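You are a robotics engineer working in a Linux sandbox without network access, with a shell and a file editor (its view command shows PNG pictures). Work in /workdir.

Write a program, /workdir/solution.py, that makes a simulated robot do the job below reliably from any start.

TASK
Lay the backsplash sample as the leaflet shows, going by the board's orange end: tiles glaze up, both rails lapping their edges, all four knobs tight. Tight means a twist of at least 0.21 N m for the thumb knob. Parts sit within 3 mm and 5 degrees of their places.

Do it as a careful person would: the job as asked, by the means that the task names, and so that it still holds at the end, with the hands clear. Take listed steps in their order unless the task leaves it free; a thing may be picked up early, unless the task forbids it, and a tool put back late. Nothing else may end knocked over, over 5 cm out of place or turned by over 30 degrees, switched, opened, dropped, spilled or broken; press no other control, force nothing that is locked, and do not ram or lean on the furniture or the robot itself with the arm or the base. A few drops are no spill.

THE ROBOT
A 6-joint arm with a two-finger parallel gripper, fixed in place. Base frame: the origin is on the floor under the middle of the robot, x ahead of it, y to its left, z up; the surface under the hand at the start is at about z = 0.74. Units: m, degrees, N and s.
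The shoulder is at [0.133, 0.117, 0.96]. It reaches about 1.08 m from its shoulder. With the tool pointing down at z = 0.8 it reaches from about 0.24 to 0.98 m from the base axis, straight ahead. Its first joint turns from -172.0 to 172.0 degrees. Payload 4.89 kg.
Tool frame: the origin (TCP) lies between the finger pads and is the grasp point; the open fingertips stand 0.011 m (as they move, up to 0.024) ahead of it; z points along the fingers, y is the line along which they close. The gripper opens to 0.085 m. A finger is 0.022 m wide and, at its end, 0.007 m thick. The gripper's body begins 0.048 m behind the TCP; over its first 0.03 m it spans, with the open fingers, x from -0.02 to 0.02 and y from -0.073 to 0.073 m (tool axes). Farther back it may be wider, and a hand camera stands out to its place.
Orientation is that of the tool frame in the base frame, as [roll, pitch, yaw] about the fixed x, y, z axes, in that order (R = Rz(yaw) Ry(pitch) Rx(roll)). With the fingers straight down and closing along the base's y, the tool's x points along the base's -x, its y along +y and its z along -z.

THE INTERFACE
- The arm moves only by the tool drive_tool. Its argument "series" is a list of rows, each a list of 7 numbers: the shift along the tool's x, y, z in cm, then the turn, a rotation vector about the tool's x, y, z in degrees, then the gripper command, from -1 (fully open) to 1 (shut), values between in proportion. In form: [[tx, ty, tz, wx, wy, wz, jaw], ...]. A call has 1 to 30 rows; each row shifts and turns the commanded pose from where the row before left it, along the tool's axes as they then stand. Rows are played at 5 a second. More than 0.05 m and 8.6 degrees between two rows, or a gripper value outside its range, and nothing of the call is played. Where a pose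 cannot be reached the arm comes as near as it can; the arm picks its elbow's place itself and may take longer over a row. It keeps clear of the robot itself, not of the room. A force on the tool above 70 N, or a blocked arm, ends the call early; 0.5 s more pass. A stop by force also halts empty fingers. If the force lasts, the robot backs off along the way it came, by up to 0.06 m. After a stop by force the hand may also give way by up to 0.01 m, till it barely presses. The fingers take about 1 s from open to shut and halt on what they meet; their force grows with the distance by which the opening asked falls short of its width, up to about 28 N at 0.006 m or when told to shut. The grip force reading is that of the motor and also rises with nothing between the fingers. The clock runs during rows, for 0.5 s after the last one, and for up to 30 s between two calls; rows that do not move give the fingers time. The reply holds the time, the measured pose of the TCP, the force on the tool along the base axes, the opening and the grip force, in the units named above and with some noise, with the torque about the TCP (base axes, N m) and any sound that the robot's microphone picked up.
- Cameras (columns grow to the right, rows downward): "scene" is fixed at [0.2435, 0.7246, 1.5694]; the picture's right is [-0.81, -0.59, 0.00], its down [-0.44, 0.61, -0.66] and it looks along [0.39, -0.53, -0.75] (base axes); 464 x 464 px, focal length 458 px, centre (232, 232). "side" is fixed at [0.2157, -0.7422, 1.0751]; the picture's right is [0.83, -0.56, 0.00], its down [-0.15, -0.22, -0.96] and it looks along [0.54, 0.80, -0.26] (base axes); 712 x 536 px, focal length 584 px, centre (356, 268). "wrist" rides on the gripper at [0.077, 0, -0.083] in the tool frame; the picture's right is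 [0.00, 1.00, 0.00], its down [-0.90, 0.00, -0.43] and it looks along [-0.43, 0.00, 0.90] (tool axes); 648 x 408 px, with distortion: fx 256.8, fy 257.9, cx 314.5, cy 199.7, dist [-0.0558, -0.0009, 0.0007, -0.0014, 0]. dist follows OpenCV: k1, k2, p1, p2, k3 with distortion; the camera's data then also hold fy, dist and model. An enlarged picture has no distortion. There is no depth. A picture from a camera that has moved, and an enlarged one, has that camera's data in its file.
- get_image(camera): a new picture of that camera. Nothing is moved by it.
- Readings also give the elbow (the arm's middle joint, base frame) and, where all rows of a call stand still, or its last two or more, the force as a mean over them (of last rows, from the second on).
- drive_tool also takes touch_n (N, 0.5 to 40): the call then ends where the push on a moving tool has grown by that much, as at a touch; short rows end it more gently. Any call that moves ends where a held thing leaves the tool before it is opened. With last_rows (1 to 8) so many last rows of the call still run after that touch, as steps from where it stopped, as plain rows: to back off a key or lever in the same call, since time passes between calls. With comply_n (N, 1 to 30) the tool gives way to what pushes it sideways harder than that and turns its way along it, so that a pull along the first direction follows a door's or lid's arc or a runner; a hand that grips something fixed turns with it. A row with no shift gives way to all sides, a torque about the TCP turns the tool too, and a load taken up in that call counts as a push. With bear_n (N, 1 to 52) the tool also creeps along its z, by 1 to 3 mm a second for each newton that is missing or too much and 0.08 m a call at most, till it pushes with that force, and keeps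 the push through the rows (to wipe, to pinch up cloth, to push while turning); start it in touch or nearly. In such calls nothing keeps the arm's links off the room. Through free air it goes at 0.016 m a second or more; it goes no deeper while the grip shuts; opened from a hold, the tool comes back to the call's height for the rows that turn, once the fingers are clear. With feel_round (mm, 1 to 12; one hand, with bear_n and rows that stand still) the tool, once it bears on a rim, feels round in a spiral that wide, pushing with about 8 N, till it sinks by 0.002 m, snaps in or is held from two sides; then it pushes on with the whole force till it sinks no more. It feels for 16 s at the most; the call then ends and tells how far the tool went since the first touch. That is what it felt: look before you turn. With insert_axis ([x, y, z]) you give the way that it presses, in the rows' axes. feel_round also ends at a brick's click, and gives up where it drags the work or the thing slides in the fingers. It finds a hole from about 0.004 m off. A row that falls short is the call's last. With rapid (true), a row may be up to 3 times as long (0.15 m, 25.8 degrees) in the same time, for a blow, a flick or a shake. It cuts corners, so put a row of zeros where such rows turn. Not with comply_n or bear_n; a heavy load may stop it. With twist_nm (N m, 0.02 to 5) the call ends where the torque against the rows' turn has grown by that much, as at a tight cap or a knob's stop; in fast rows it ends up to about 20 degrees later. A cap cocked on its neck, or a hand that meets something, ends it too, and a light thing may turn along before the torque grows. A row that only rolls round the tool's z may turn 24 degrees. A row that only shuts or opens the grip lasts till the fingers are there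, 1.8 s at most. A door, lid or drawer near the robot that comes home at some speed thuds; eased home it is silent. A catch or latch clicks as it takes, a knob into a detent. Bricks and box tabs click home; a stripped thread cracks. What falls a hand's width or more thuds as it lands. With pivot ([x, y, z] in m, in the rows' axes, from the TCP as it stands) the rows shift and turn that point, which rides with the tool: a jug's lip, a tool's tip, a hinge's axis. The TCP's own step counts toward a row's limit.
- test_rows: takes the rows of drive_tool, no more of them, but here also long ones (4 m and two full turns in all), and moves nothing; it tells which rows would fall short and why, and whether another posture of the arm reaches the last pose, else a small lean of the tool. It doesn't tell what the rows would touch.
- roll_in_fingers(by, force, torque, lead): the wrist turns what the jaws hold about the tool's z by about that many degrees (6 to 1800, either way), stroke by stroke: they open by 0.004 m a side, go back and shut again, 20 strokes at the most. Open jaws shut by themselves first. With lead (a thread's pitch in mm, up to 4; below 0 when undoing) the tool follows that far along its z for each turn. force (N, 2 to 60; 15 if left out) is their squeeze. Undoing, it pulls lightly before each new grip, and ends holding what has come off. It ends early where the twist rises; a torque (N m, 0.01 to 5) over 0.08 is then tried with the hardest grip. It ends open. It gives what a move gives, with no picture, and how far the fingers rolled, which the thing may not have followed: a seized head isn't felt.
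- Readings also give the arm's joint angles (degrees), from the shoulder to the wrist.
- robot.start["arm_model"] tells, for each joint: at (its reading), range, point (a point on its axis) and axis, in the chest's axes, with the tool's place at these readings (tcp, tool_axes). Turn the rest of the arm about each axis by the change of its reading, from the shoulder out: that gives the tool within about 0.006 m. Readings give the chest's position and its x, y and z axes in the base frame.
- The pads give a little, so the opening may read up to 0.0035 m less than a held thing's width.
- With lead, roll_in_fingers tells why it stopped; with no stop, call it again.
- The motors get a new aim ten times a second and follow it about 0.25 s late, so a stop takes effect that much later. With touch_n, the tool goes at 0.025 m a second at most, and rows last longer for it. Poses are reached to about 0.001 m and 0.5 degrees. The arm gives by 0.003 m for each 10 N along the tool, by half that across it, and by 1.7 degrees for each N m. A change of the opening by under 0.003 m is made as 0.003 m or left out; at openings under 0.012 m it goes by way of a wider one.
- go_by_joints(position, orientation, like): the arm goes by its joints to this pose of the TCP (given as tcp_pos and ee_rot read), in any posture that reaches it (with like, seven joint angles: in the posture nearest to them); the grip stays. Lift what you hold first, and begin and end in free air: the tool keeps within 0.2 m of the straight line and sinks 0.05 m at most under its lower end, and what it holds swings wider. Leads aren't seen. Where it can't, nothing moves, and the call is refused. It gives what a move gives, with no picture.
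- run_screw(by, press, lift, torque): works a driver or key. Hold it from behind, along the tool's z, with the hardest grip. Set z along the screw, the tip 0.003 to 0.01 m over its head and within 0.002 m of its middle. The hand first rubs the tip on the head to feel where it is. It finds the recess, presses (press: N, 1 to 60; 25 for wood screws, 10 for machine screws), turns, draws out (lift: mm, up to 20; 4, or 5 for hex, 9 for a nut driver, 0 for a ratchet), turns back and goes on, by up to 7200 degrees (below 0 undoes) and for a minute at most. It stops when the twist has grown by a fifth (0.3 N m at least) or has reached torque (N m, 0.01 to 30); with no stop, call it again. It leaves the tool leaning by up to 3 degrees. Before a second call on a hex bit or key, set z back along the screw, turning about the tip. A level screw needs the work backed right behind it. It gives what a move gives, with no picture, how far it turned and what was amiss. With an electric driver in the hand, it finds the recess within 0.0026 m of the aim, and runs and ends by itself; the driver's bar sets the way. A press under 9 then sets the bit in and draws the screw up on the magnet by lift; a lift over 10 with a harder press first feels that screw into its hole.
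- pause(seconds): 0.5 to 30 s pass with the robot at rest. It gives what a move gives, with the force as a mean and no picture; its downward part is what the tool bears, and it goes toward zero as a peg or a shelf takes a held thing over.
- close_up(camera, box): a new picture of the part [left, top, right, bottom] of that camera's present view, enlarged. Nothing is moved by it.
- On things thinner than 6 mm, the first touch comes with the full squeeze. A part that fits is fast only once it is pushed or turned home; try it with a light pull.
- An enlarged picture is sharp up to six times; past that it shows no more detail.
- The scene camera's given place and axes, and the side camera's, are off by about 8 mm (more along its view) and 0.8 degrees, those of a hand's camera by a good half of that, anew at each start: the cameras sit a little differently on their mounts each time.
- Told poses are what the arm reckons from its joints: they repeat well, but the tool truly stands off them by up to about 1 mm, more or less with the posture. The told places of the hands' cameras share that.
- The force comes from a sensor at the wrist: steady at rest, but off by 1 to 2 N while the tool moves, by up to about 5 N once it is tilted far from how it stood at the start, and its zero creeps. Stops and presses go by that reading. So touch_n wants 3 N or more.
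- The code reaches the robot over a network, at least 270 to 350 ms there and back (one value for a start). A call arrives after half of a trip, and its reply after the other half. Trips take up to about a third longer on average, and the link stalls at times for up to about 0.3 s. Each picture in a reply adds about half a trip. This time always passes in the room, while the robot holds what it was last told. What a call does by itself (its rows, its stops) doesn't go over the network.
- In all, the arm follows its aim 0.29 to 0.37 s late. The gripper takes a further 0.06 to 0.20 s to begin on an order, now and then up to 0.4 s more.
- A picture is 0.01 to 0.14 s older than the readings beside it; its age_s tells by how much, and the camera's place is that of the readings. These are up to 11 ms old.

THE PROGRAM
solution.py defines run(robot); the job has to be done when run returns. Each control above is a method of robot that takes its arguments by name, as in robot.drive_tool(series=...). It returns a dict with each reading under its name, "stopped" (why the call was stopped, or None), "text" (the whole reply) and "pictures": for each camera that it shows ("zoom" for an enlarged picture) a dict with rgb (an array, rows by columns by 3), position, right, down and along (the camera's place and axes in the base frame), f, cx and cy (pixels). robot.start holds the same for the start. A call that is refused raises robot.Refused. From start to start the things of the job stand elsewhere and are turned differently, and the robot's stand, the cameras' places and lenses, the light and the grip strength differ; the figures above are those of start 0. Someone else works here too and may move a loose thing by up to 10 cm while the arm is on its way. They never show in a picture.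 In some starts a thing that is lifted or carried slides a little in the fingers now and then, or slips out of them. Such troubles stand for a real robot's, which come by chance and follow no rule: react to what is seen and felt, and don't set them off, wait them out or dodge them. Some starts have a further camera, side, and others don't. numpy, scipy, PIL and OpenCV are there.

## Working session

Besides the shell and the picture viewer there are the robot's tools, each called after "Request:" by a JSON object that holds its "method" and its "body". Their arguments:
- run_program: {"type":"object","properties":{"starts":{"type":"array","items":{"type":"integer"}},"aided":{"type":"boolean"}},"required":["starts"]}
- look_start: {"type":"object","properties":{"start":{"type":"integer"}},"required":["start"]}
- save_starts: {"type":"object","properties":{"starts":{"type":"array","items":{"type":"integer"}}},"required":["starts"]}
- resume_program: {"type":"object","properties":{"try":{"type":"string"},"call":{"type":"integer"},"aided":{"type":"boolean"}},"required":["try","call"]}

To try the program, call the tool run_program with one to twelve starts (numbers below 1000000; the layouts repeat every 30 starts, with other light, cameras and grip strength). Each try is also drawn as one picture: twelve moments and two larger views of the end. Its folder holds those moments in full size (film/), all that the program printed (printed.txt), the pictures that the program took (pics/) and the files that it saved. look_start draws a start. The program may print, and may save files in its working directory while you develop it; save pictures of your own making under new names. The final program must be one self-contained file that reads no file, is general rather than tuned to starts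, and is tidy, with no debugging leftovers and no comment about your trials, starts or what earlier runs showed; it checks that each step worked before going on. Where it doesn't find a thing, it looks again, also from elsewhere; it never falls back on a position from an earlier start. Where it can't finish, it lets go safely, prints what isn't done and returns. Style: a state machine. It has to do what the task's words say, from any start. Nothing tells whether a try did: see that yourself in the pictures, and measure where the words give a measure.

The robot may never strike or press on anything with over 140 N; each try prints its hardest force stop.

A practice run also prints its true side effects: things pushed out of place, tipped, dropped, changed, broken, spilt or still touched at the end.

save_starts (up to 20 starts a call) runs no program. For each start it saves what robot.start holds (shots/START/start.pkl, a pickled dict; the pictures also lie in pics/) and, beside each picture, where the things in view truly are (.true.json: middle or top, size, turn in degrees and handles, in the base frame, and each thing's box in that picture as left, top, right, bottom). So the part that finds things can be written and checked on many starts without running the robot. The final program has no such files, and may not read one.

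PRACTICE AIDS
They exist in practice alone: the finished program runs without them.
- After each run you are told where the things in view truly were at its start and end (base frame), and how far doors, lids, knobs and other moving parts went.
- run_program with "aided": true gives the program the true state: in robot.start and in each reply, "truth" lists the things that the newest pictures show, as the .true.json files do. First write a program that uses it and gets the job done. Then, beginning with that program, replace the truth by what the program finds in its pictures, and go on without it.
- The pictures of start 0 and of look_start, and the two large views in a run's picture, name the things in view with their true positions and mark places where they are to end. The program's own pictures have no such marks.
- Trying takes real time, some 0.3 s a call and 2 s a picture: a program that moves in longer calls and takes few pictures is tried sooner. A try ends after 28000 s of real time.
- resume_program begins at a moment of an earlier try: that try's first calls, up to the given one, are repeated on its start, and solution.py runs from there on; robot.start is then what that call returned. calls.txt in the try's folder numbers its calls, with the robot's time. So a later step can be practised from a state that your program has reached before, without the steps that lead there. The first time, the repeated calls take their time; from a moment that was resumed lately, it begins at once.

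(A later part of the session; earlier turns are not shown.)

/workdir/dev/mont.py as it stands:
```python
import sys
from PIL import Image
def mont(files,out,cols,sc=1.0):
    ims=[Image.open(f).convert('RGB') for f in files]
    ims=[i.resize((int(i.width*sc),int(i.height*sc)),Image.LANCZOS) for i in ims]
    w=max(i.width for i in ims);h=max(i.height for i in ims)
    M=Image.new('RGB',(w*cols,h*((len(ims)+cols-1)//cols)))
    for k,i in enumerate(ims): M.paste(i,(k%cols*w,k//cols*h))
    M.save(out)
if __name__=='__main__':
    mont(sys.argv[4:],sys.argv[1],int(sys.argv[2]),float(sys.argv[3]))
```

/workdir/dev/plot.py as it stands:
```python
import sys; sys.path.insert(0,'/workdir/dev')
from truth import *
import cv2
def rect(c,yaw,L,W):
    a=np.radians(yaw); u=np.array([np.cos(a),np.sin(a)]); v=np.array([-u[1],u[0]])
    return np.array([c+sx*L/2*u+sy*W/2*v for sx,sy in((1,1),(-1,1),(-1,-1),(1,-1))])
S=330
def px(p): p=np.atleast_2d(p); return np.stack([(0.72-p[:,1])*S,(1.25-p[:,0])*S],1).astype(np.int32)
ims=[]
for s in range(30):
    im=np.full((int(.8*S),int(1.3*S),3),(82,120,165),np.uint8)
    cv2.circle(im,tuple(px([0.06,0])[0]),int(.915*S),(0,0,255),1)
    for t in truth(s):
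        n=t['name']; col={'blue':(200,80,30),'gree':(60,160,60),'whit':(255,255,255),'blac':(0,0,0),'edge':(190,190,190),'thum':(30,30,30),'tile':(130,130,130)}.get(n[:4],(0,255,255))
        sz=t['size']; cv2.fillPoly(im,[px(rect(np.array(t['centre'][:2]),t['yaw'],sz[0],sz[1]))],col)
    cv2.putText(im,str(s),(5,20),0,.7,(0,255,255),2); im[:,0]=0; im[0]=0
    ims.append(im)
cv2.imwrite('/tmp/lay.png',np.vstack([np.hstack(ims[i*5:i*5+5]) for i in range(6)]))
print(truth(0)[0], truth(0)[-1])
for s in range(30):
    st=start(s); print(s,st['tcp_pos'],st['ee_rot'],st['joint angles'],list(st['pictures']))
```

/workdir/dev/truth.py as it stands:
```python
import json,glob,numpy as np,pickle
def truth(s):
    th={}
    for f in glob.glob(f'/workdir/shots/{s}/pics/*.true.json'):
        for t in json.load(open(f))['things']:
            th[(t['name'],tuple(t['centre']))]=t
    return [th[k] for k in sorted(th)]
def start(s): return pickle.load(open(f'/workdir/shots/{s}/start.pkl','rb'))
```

```bash
cd /workdir && python dev/plot.py | head -40 | cut -c1-200; python - <<'E'
import pickle,numpy as np
for s in range(0,30,3):
    st=pickle.load(open(f'/workdir/shots/{s}/start.pkl','rb'))
    m=st['arm_model']
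    print(s,[round(x,4) for x in m['point'][0]] if isinstance(m,dict) and 'point' in m else m, st['chest position'], st['chest axes'][0])
E
cat runs/008_start0/solution.py | sed -n 30,140p; ls runs/007_start0/pics runs/008_start0/pics
```

```text
{'name': 'black liner tile', 'centre': [0.619, 0.07, 0.746], 'size': [0.016, 0.16, 0.013], 'yaw': 2.0, 'tilt': 0, 'foot_top_z': [0.74, 0.753], 'box': [248, 194, 288, 240]} {'name': 'white long tile', 
0 [0.5712, -0.1585, 1.062] [-180.0, 0.0, -179.9] [-31.7, 4.7, 0.0, 97.0, 101.7, 90.0, -31.8] ['scene', 'wrist', 'side']
1 [0.4853, 0.0112, 0.981] [-180.0, 0.0, -180.0] [-16.9, -7.4, 0.0, 121.2, 113.8, 90.0, -16.9] ['scene', 'wrist', 'side']
2 [0.4824, -0.1004, 1.024] [-180.0, 0.0, -179.9] [-31.4, -8.4, 0.0, 115.4, 107.0, 90.0, -31.4] ['scene', 'wrist', 'side']
3 [0.5178, 0.2151, 0.9915] [-180.0, 0.0, -180.0] [9.8, 3.5, 0.0, 109.1, 112.6, 90.0, 9.8] ['scene', 'wrist', 'side']
4 [0.5579, -0.0533, 1.06] [-180.0, 0.0, -180.0] [-21.7, -0.1, 0.0, 102.3, 102.2, 90.0, -21.7] ['scene', 'wrist', 'side']
5 [0.5001, 0.3545, 0.9949] [180.0, -0.1, -179.9] [25.1, 11.2, 0.0, 99.7, 110.9, 90.0, 25.1] ['scene', 'wrist', 'side']
6 [0.4693, -0.0505, 1.0085] [-179.9, -0.1, -179.9] [-26.0, -10.9, 0.0, 119.8, 108.8, 90.1, -26.0] ['scene', 'wrist', 'side']
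7 [0.5651, -0.1533, 1.0397] [180.0, 0.0, -180.0] [-31.6, 4.3, 0.0, 100.7, 105.1, 90.0, -31.6] ['scene', 'wrist', 'side']
8 [0.5079, -0.1373, 1.0218] [-180.0, 0.0, -179.9] [-33.7, -3.3, 0.0, 111.2, 107.9, 90.0, -33.7] ['scene', 'wrist', 'side']
9 [0.4015, 0.4982, 0.9949] [-180.0, -0.1, -179.9] [42.7, 16.4, 0.0, 93.1, 109.4, 90.0, 42.6] ['scene', 'wrist', 'side']
10 [0.4864, 0.3045, 1.0887] [180.0, 0.1, -180.0] [20.7, 2.4, 0.0, 95.4, 97.9, 90.0, 20.8] ['scene', 'wrist', 'side']
11 [0.3444, 0.4734, 1.043] [180.0, 0.0, -179.9] [45.0, 7.5, 0.0, 96.7, 104.2, 90.0, 44.9] ['scene', 'wrist', 'side']
12 [0.5307, 0.1808, 1.0777] [-180.0, 0.0, -180.0] [5.6, -0.1, 0.0, 99.6, 99.6, 90.0, 5.6] ['scene', 'wrist', 'side']
13 [0.37, 0.4436, 1.0057] [-180.0, -0.1, -179.9] [40.7, 7.5, 0.0, 102.4, 109.9, 90.0, 40.6] ['scene', 'wrist', 'side']
14 [0.3596, 0.2473, 1.0116] [-179.9, -0.1, 180.0] [19.4, -14.9, 0.0, 122.2, 107.2, 90.0, 19.4] ['scene', 'wrist', 'side']
15 [0.5881, 0.1222, 1.0136] [180.0, 0.0, 180.0] [-1.3, 7.3, 0.0, 101.4, 108.7, 90.0, -1.3] ['scene', 'wrist', 'side']
16 [0.3875, 0.2028, 1.0494] [-180.0, 0.0, 180.0] [11.4, -16.9, 0.0, 118.0, 101.0, 90.0, 11.4] ['scene', 'wrist', 'side']
17 [0.4277, 0.2471, 1.0747] [-180.0, 0.0, 180.0] [16.3, -8.7, 0.0, 108.0, 99.3, 90.0, 16.3] ['scene', 'wrist', 'side']
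18 [0.5581, -0.275, 0.9954] [180.0, 0.0, 180.0] [-42.5, 11.7, 0.0, 99.0, 110.8, 90.0, -42.5] ['scene', 'wrist', 'side']
19 [0.4778, 0.3218, 1.0335] [-180.0, -0.1, 180.0] [22.8, 4.5, 0.0, 101.5, 105.9, 90.0, 22.8] ['scene', 'wrist', 'side']
20 [0.5179, 0.1607, 1.0511] [180.0, -0.1, -180.0] [3.3, -2.0, 0.0, 105.5, 103.4, 90.0, 3.3] ['scene', 'wrist', 'side']
21 [0.529, -0.082, 1.0413] [-180.0, 0.0, -179.9] [-26.3, -2.9, 0.0, 107.9, 104.9, 90.0, -26.4] ['scene', 'wrist', 'side']
22 [0.3575, 0.4626, 1.0725] [-180.0, 0.0, -179.9] [43.1, 6.4, 0.0, 93.5, 99.9, 90.0, 43.1] ['scene', 'wrist', 'side']
23 [0.4391, -0.2269, 0.9899] [-180.0, 0.0, -179.9] [-48.6, -5.5, 0.0, 118.2, 112.7, 90.0, -48.7] ['scene', 'wrist', 'side']
24 [0.5563, 0.0643, 1.0875] [-179.9, 0.0, -180.0] [-8.1, -0.8, 0.0, 98.9, 98.1, 90.1, -8.1] ['scene', 'wrist', 'side']
25 [0.5493, 0.2029, 0.9861] [180.0, 0.0, -180.0] [7.9, 7.0, 0.0, 106.0, 113.0, 90.0, 7.9] ['scene', 'wrist', 'side']
26 [0.5863, -0.0008, 1.053] [179.9, 0.2, -180.0] [-14.9, 3.6, 0.0, 99.6, 103.3, 89.9, -14.9] ['scene', 'wrist', 'side']
27 [0.4593, -0.335, 0.993] [179.9, -0.1, -180.0] [-54.9, 5.6, 0.0, 106.6, 112.0, 90.0, -54.8] ['scene', 'wrist', 'side']
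28 [0.544, -0.2975, 1.0598] [-180.0, 0.0, 180.0] [-45.2, 9.2, 0.0, 92.2, 101.5, 90.0, -45.2] ['scene', 'wrist', 'side']
29 [0.3286, 0.4534, 1.0461] [-179.9, -0.1, 180.0] [44.6, 4.0, 0.0, 100.1, 104.0, 90.0, 44.7] ['scene', 'wrist', 'side']
0 [0.06, 0.0, 0.0] [0.0001, 0.0, 0.9597] [1.0, 0.0004, 0.0]
3 [0.06, 0.0, 0.0] [0.0, -0.0001, 0.9599] [1.0, 0.0, 0.0]
6 [0.06, 0.0, 0.0] [-0.0001, -0.0, 0.9602] [1.0, 0.0004, 0.0]
9 [0.06, 0.0, 0.0] [-0.0001, 0.0001, 0.96] [1.0, 0.0004, 0.0]
12 [0.06, 0.0, 0.0] [0.0, -0.0001, 0.9599] [1.0, 0.0, 0.0]
15 [0.06, 0.0, 0.0] [-0.0, 0.0002, 0.96] [1.0, 0.0004, 0.0]
18 [0.06, 0.0, 0.0] [-0.0001, -0.0, 0.9599] [1.0, 0.0, 0.0]
21 [0.06, 0.0, 0.0] [0.0001, 0.0, 0.9602] [1.0, 0.0004, 0.0]
24 [0.06, 0.0, 0.0] [0.0001, 0.0001, 0.96] [1.0, 0.0004, 0.0]
27 [0.06, 0.0, 0.0] [0.0001, 0.0, 0.9599] [1.0, 0.0, 0.0]
        p=np.array(p,float); R=s.R if R is None else R
        s.go(p,R)
        for i in range(n):
            q,Q=s.pose()
            if np.linalg.norm(q-p)<tol*1.5: break
            s.p=q; s.go(p)
    def grip(s,jaw,n=2):
        s.jaw=float(jaw); s.r=s.robot.drive_tool(series=[[0,0,0,0,0,0,s.jaw]]*n); return s.r
    def err(s,tag=''):
        p,R=s.pose(); print(tag,s.r['time_s'],(p-s.p)*1000,Rot.from_matrix(R@s.R.T).as_rotvec(degrees=True),s.r.get('mean force',s.r['contact_force']),s.r['width'],s.r['finger_force'],'z',p[2].round(4),(s.r['stopped'] or '')[:60])
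    def shot(s,box=None,cam='wrist'):
        r=s.robot.close_up(camera=cam,box=box) if box else s.robot.get_image(camera=cam)
        s.shots.append((dict(s.r,pictures=None),list(r['pictures'].values())[0]))
    def save(s): pickle.dump(s.shots,open('shots.pkl','wb'))
def T(r,name,near):
    c=[t for t in r['truth'] if name in t['name']]
    if not c: return None
    t=min(c,key=lambda t:np.linalg.norm(np.array(t['centre'][:2])-near[:2])); return t['centre'],t['yaw'],t['tilt']
def run(robot):
    a=A(robot)
    def truth(name,near):
        r=robot.get_image(camera='scene'); t=T(r,name,np.array(near)); print('   truth',name,t); return t
    def yawto(y):
        for k in range(5):
            R=a.pose()[1]@DOWN; e=(y-np.degrees(np.arctan2(R[1,0],R[0,0]))+180)%360-180
            if abs(e)<0.11: break
            a.go(a.p,Rz(e)@a.R)
    a.go([0.634,-0.29,0.83],DOWN); a.go([0.634,-0.29,0.79],DOWN); a.go([0.634,-0.29,0.85],DOWN)
    B=Rz(-83.4); b0=np.array([0.7803,0.0819,0])
    w=np.array([0.7538,0.3544]); yaw=3.2
    a.grip(jaw_of(0.055)); a.go([*w[:2],0.85],Rz(yaw)@DOWN); truth('rail',w); yawto(yaw); a.fine([*w[:2],0.757-0.008+tip(0.034)]); a.err('at rail')
    a.grip(1,1); a.err('shut'); truth('rail',w)
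    a.go(a.p+[0,0,0.07],step=0.01,still=5); a.err('lift')
    q=b0+B@[0,-0.092,0]; a.go(q+[0,0,0.84],Rz(96.6)@DOWN); a.fine(q+[0,0,0.806]); yawto(96.6); a.fine(q+[0,0,0.806]); a.err('over'); a.shot([230,250,480,380],'side'); a.shot([100,0,530,330]); truth('rail',q)
    a.go(a.p-[0,0,0.02],step=0.001,touch_n=4); a.err('down'); truth('rail',q); print(a.r['wrist_torque'])
    a.grip(jaw_of(0.042),1); a.go(a.p+[0,0,0.06]); truth('rail',q); a.shot([230,250,480,380],'side')
    w,yaw,_=truth('knob',[0.611,0.209]); Rb=Rz(6.6)@DOWN
    a.grip(jaw_of(0.05)); a.go([*w[:2],0.85],Rb); a.fine([0.6108,0.2095,0.757-0.009+tip(0.03)]); a.err('at knob')
    a.grip(1,1); a.err('shut'); truth('knob',w)
    a.go(a.p+[0,0,0.07],step=0.01,still=5); a.err('lift')
    q=b0+B@[0.13,-0.0975,0]; a.go(q+[0,0,0.84]); a.fine(q+[0,0,0.8225]); a.shot([370,270,460,340],'side'); a.shot([250,180,380,290])
    a.go(a.p-[0,0,0.02],step=0.001,touch_n=4); a.err('down'); truth('knob',q); a.shot([370,270,460,340],'side')
    a.go(a.p-[0,0,0.001],still=3); a.err('press'); print(a.r['joint angles'])
    for by in(90,360,1800,1800):
        a.r=robot.roll_in_fingers(by=by,force=15,torque=0.3,lead=1.25); print(a.r['text'].replace('\n',' | ')[:700]); truth('knob',q); a.shot([370,270,460,340],'side')
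    a.p,a.R=a.pose(); a.jaw=jaw_of(0.05); a.go(a.p+[0,0,0.06])
    a.save()
runs/007_start0/pics:
000_scene.json
000_scene.png
000_side.json
000_side.png
000_wrist.json
000_wrist.png
003_zoom.json
003_zoom.png
006_zoom.json
006_zoom.png
007_scene.json
007_scene.png
010_scene.json
010_scene.png
017_scene.json
017_scene.png
018_zoom.json
018_zoom.png
019_zoom.json
019_zoom.png
021_scene.json
021_scene.png
023_scene.json
023_scene.png
025_scene.json
025_scene.png
027_scene.json
027_scene.png
029_scene.json
029_scene.png
031_scene.json
031_scene.png
038_scene.json
038_scene.png
040_scene.json
040_scene.png
041_wrist.json
041_wrist.png
042_zoom.json
042_zoom.png
043_zoom.json
043_zoom.png
048_scene.json
048_scene.png
060_scene.json
060_scene.png
062_zoom.json
062_zoom.png
065_zoom.json
065_zoom.png
067_zoom.json
067_zoom.png
068_zoom.json
068_zoom.png

runs/008_start0/pics:
000_scene.json
000_scene.png
000_side.json
000_side.png
000_wrist.json
000_wrist.png
007_scene.json
007_scene.png
022_scene.json
022_scene.png
029_zoom.json
029_zoom.png
030_zoom.json
030_zoom.png
031_scene.json
031_scene.png
033_scene.json
033_scene.png
036_scene.json
036_scene.png
037_zoom.json
037_zoom.png
038_scene.json
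038_scene.png
047_scene.json
047_scene.png
059_zoom.json
059_zoom.png
060_zoom.json
060_zoom.png
063_scene.json
063_scene.png
064_zoom.json
064_zoom.png
068_scene.json
068_scene.png
069_zoom.json
069_zoom.png
072_scene.json
072_scene.png
073_zoom.json
073_zoom.png
076_scene.json
076_scene.png
077_zoom.json
077_zoom.png
080_scene.json
080_scene.png
081_zoom.json
081_zoom.png
```

```bash
cd /workdir && python dev/mont.py /tmp/m.png 3 0.75 runs/007_start0/pics/{018,019,042,043,062,065}_zoom.png runs/008_start0/pics/{029,030,037,059,060,064}_zoom.png && python -c "
from PIL import Image; print(Image.open('/tmp/m.png').size)"
```

```text
(1602, 1608)
```

View /tmp/lay.png

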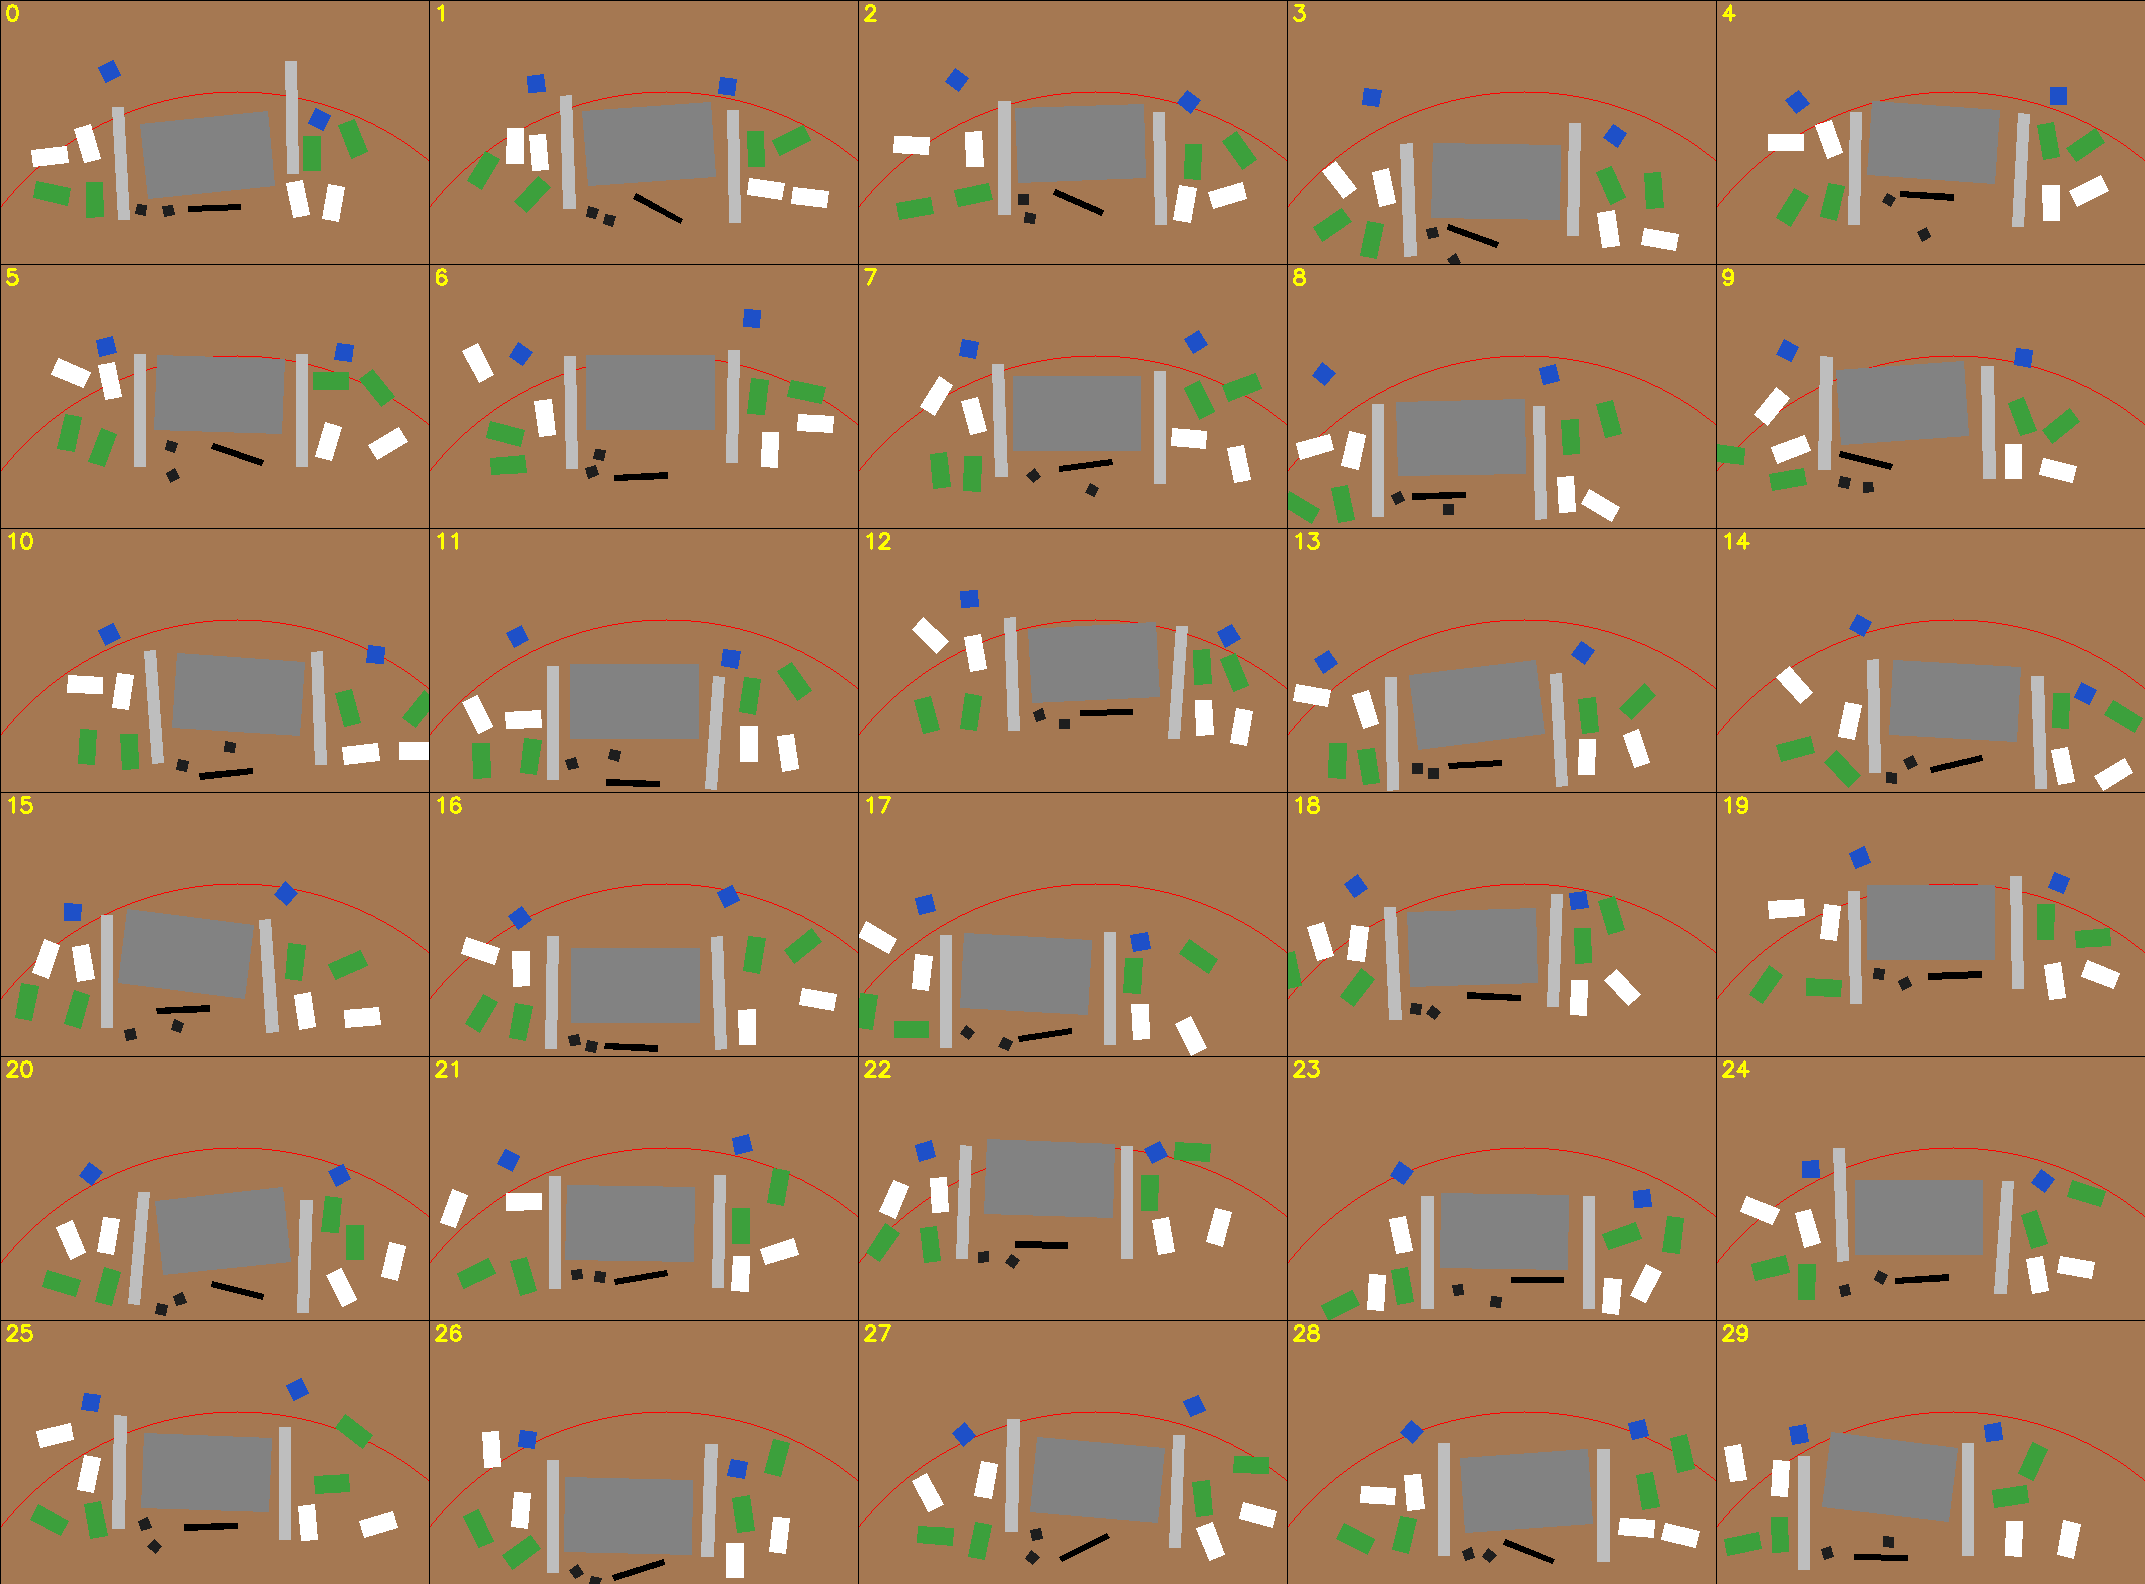

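View /tmp/m.png

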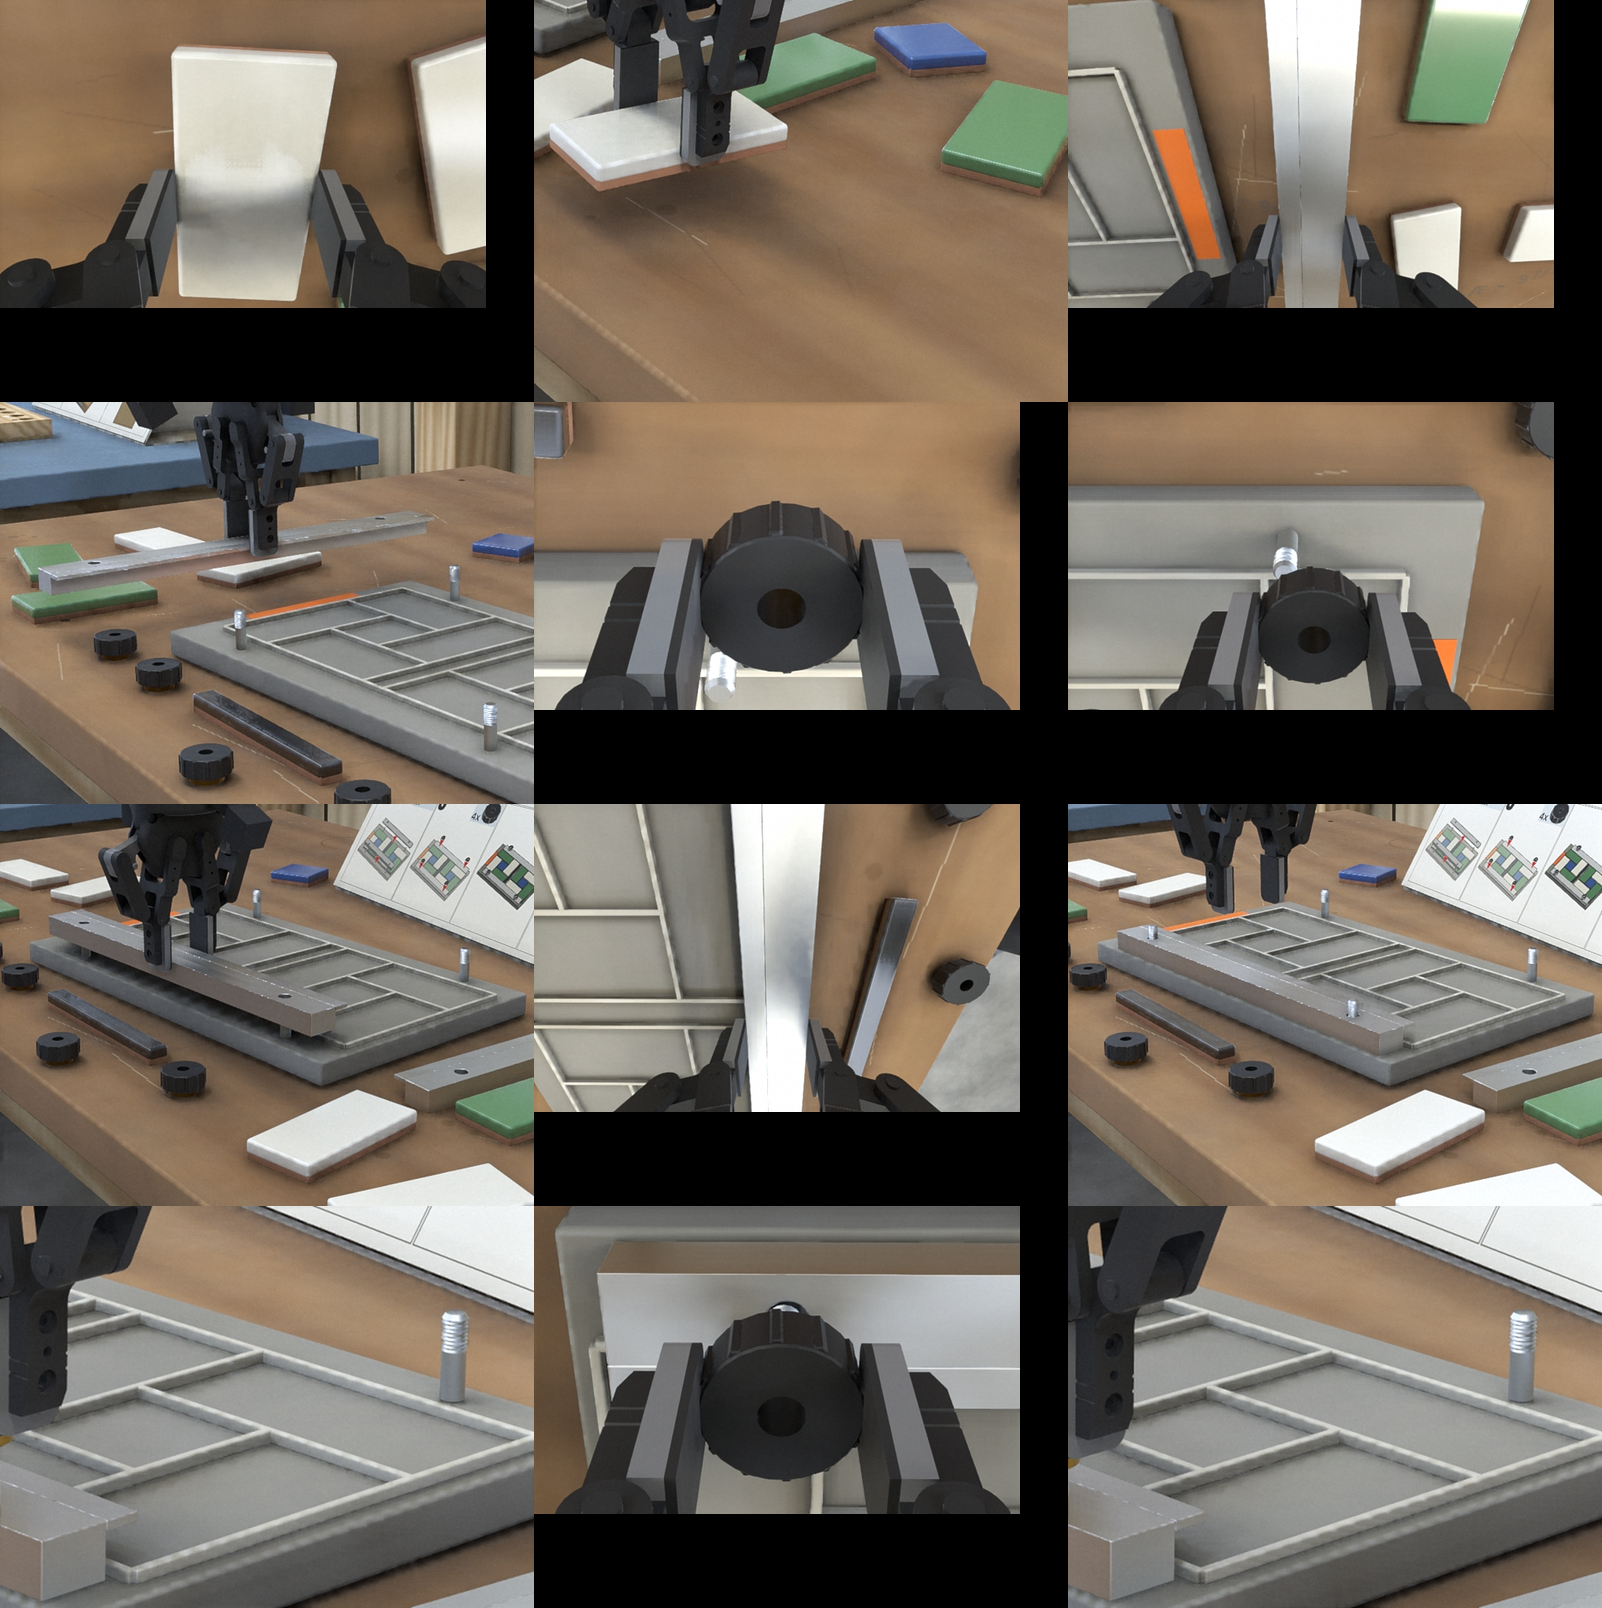

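```bash
cd /workdir && cut -c1-620 runs/008_start0/printed.txt; grep -n "lift\|shut" runs/007_start0/printed.txt | cut -c1-200
```

```text
   truth rail ([0.755, 0.354, 0.748], -177.0, 0)
at rail 24.6 [-0.1   0.2  -0.23] [-0.01  0.1  -0.2 ] [0.2, 0.2, 0.0] 0.0552 0.2 z 0.7716 
shut 26.4 [0.   0.   0.07] [-0.  -0.  -0.2] [0.19, 0.18, 0.19] 0.0344 28.4 z 0.7719 
   truth rail ([0.755, 0.354, 0.748], -177.0, 0)
lift 30.2 [-0.3   0.   -0.13] [-0.01  0.1  -0.2 ] [0.14, -0.06, -2.06] 0.0344 27.7 z 0.8417 
over 37.1 [ 0.39 -0.13  0.  ] [ 0.11 -0.09 -0.1 ] [0.49, 0.14, -1.58] 0.0344 27.7 z 0.806 
   truth rail ([0.689, 0.071, 0.782], -83.0, 0)
down 42.9 [-0.01  0.07  0.  ] [ 0.1   0.01 -0.1 ] [0.4, 0.0, 0.2] 0.0344 28.2 z 0.7919 stopped in row 18: the force on the tool changed by as much 
   truth rail ([0.689, 0.071, 0.768], -83.0, 0)
[0.01, 0.02, -0.01]
   truth rail ([0.689, 0.071, 0.768], -83.0, 0)
   truth knob ([0.611, 0.209, 0.748], -170.0, 0)
at knob 56.0 [-0.2  -0.3  -0.13] [-0. -0.  0.] [0.0, 0.2, 0.0] 0.05 0.1 z 0.7712 
shut 57.8 [-0.2  -0.3  -0.03] [-0. -0.  0.] [0.01, 0.16, -0.01] 0.0295 28.1 z 0.7713 
   truth knob ([0.611, 0.209, 0.749], -170.0, 0)
lift 61.6 [-0.1   0.    0.27] [-0. -0.  0.] [0.52, 0.08, -0.58] 0.0295 27.9 z 0.8416 
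down 75.8 [-0.19 -0.36  0.  ] [-0. -0.  0.] [1.1, 0.1, -2.2] 0.0295 27.5 z 0.8156 stopped in row 9: the force on the tool changed by as much a
   truth knob ([0.699, -0.06, 0.793], -170.0, 0)
press 78.5 [-0.19 -0.36  0.9 ] [-0. -0.  0.] [0.22, 0.34, 0.02] 0.0295 27.6 z 0.8155 
[-17.3, 33.1, 0.0, 98.1, 131.2, 90.0, -24.0]
time_s: 86.6 | tcp_pos: [0.6986, -0.0584, 0.8153] | ee_rot: [-180.0, 0.0, 96.5] | contact_force: [0.1, 0.2, 0.0] | mean force: [0.09, 0.18, -0.04] | wrist_torque: [-0.03, -0.02, 0.0] | width: 0.0444 | finger_force: 0.1 | joint angles: [-17.3, 33.2, 0.0, 98.1, 131.2, 90.0, 66.2] | elbow: [0.284, -0.0621, 1.316] | chest position: [0.0001, 0.0, 0.9597] | chest axes: [[1.0, 0.0, 0.0], [0.0, 1.0, 0.0], [0.0, 0.0, 1.0]] | fingers rolled: 90.0 | strokes: 2
   truth knob ([0.699, -0.06, 0.792], 100.0, 0)
time_s: 118.1 | tcp_pos: [0.6988, -0.0589, 0.8146] | ee_rot: [179.8, 0.0, 97.2] | contact_force: [-0.1, 0.1, -0.4] | mean force: [-0.05, 0.24, -0.18] | wrist_torque: [-0.02, -0.03, -0.01] | width: 0.0444 | finger_force: 0.1 | joint angles: [-17.4, 33.2, 0.0, 98.3, 131.7, 89.9, 65.4] | elbow: [0.2841, -0.063, 1.3161] | chest position: [0.0001, 0.0, 0.9597] | chest axes: [[1.0, 0.0, 0.0], [0.0, 1.0, 0.0], [0.0, 0.0, 1.0]] | fingers rolled: 360.0 | strokes: 4
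   truth knob ([0.699, -0.06, 0.791], 101.0, 0)
time_s: 185.7 | tcp_pos: [0.6985, -0.0587, 0.8126] | ee_rot: [179.6, 0.4, 7.5] | contact_force: [-0.1, 0.2, 0.2] | mean force: [-0.02, 0.26, 0.14] | wrist_torque: [-0.04, -0.01, -0.02] | width: 0.0444 | finger_force: 0.0 | joint angles: [-17.1, 33.5, 0.0, 98.0, 131.3, 90.5, 155.4] | elbow: [0.286, -0.062, 1.3139] | chest position: [0.0001, 0.0, 0.9597] | chest axes: [[1.0, 0.0, 0.0], [0.0, 1.0, 0.0], [0.0, 0.0, 1.0]] | fingers rolled: 990.0 | strokes: 7
   truth knob ([0.699, -0.06, 0.788], -168.0, 0)
time_s: 257.5 | tcp_pos: [0.699, -0.0589, 0.8113] | ee_rot: [-179.3, 0.1, 137.8] | contact_force: [0.3, -0.2, 0.2] | mean force: [0.31, -0.03, 0.2] | wrist_torque: [0.03, 0.05, 0.0] | width: 0.0448 | finger_force: 0.2 | joint angles: [-17.1, 33.7, 0.0, 97.9, 131.4, 90.6, 25.1] | elbow: [0.2867, -0.0622, 1.314] | chest position: [0.0001, 0.0, 0.9597] | chest axes: [[1.0, 0.0, 0.0], [0.0, 1.0, 0.0], [0.0, 0.0, 1.0]] | fingers rolled: 740.0 | strokes: 7 | stopped: the twist at the wrist rose to the torque asked for
   truth knob ([0.699, -0.06, 0.785], 159.0, 0)
4:shut 17.3 [-0.2   0.2   0.04] [-0.02 -0.2  -0.2 ] [0.04, 0.01, 0.47] 0.0512 27.5 z 0.7678 
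5:shut 18.9 [-0.2   0.3   0.04] [-0.02 -0.2  -0.2 ] [-0.01, 0.14, 0.51] 0.0512 26.9 z 0.7678 
7:lift 21.5 [-0.3   0.4  -0.26] [-0.02 -0.2  -0.2 ] [0.06, 0.29, -1.73] 0.0512 27.5 z 0.7975 
24:shut 45.4 [ 0.   -0.3   0.17] [ 0.11 -0.09  0.  ] [0.15, 0.55, 0.3] 0.0344 27.8 z 0.772 
26:lift 48.6 [0.1  0.   0.27] [ 0.1   0.01 -0.  ] [-0.01, 0.24, -1.7] 0.0344 28.1 z 0.8121 
31:shut 68.1 [ 0.1  -0.2   0.47] [ 0.19  0.12 -0.2 ] [0.0, 0.1, 0.26] 0.0295 28.0 z 0.7718 
33:lift 72.0 [-0.5  -0.2   0.27] [ 0.19  0.12 -0.2 ] [0.32, 0.3, -0.51] 0.0295 28.1 z 0.8416 
```

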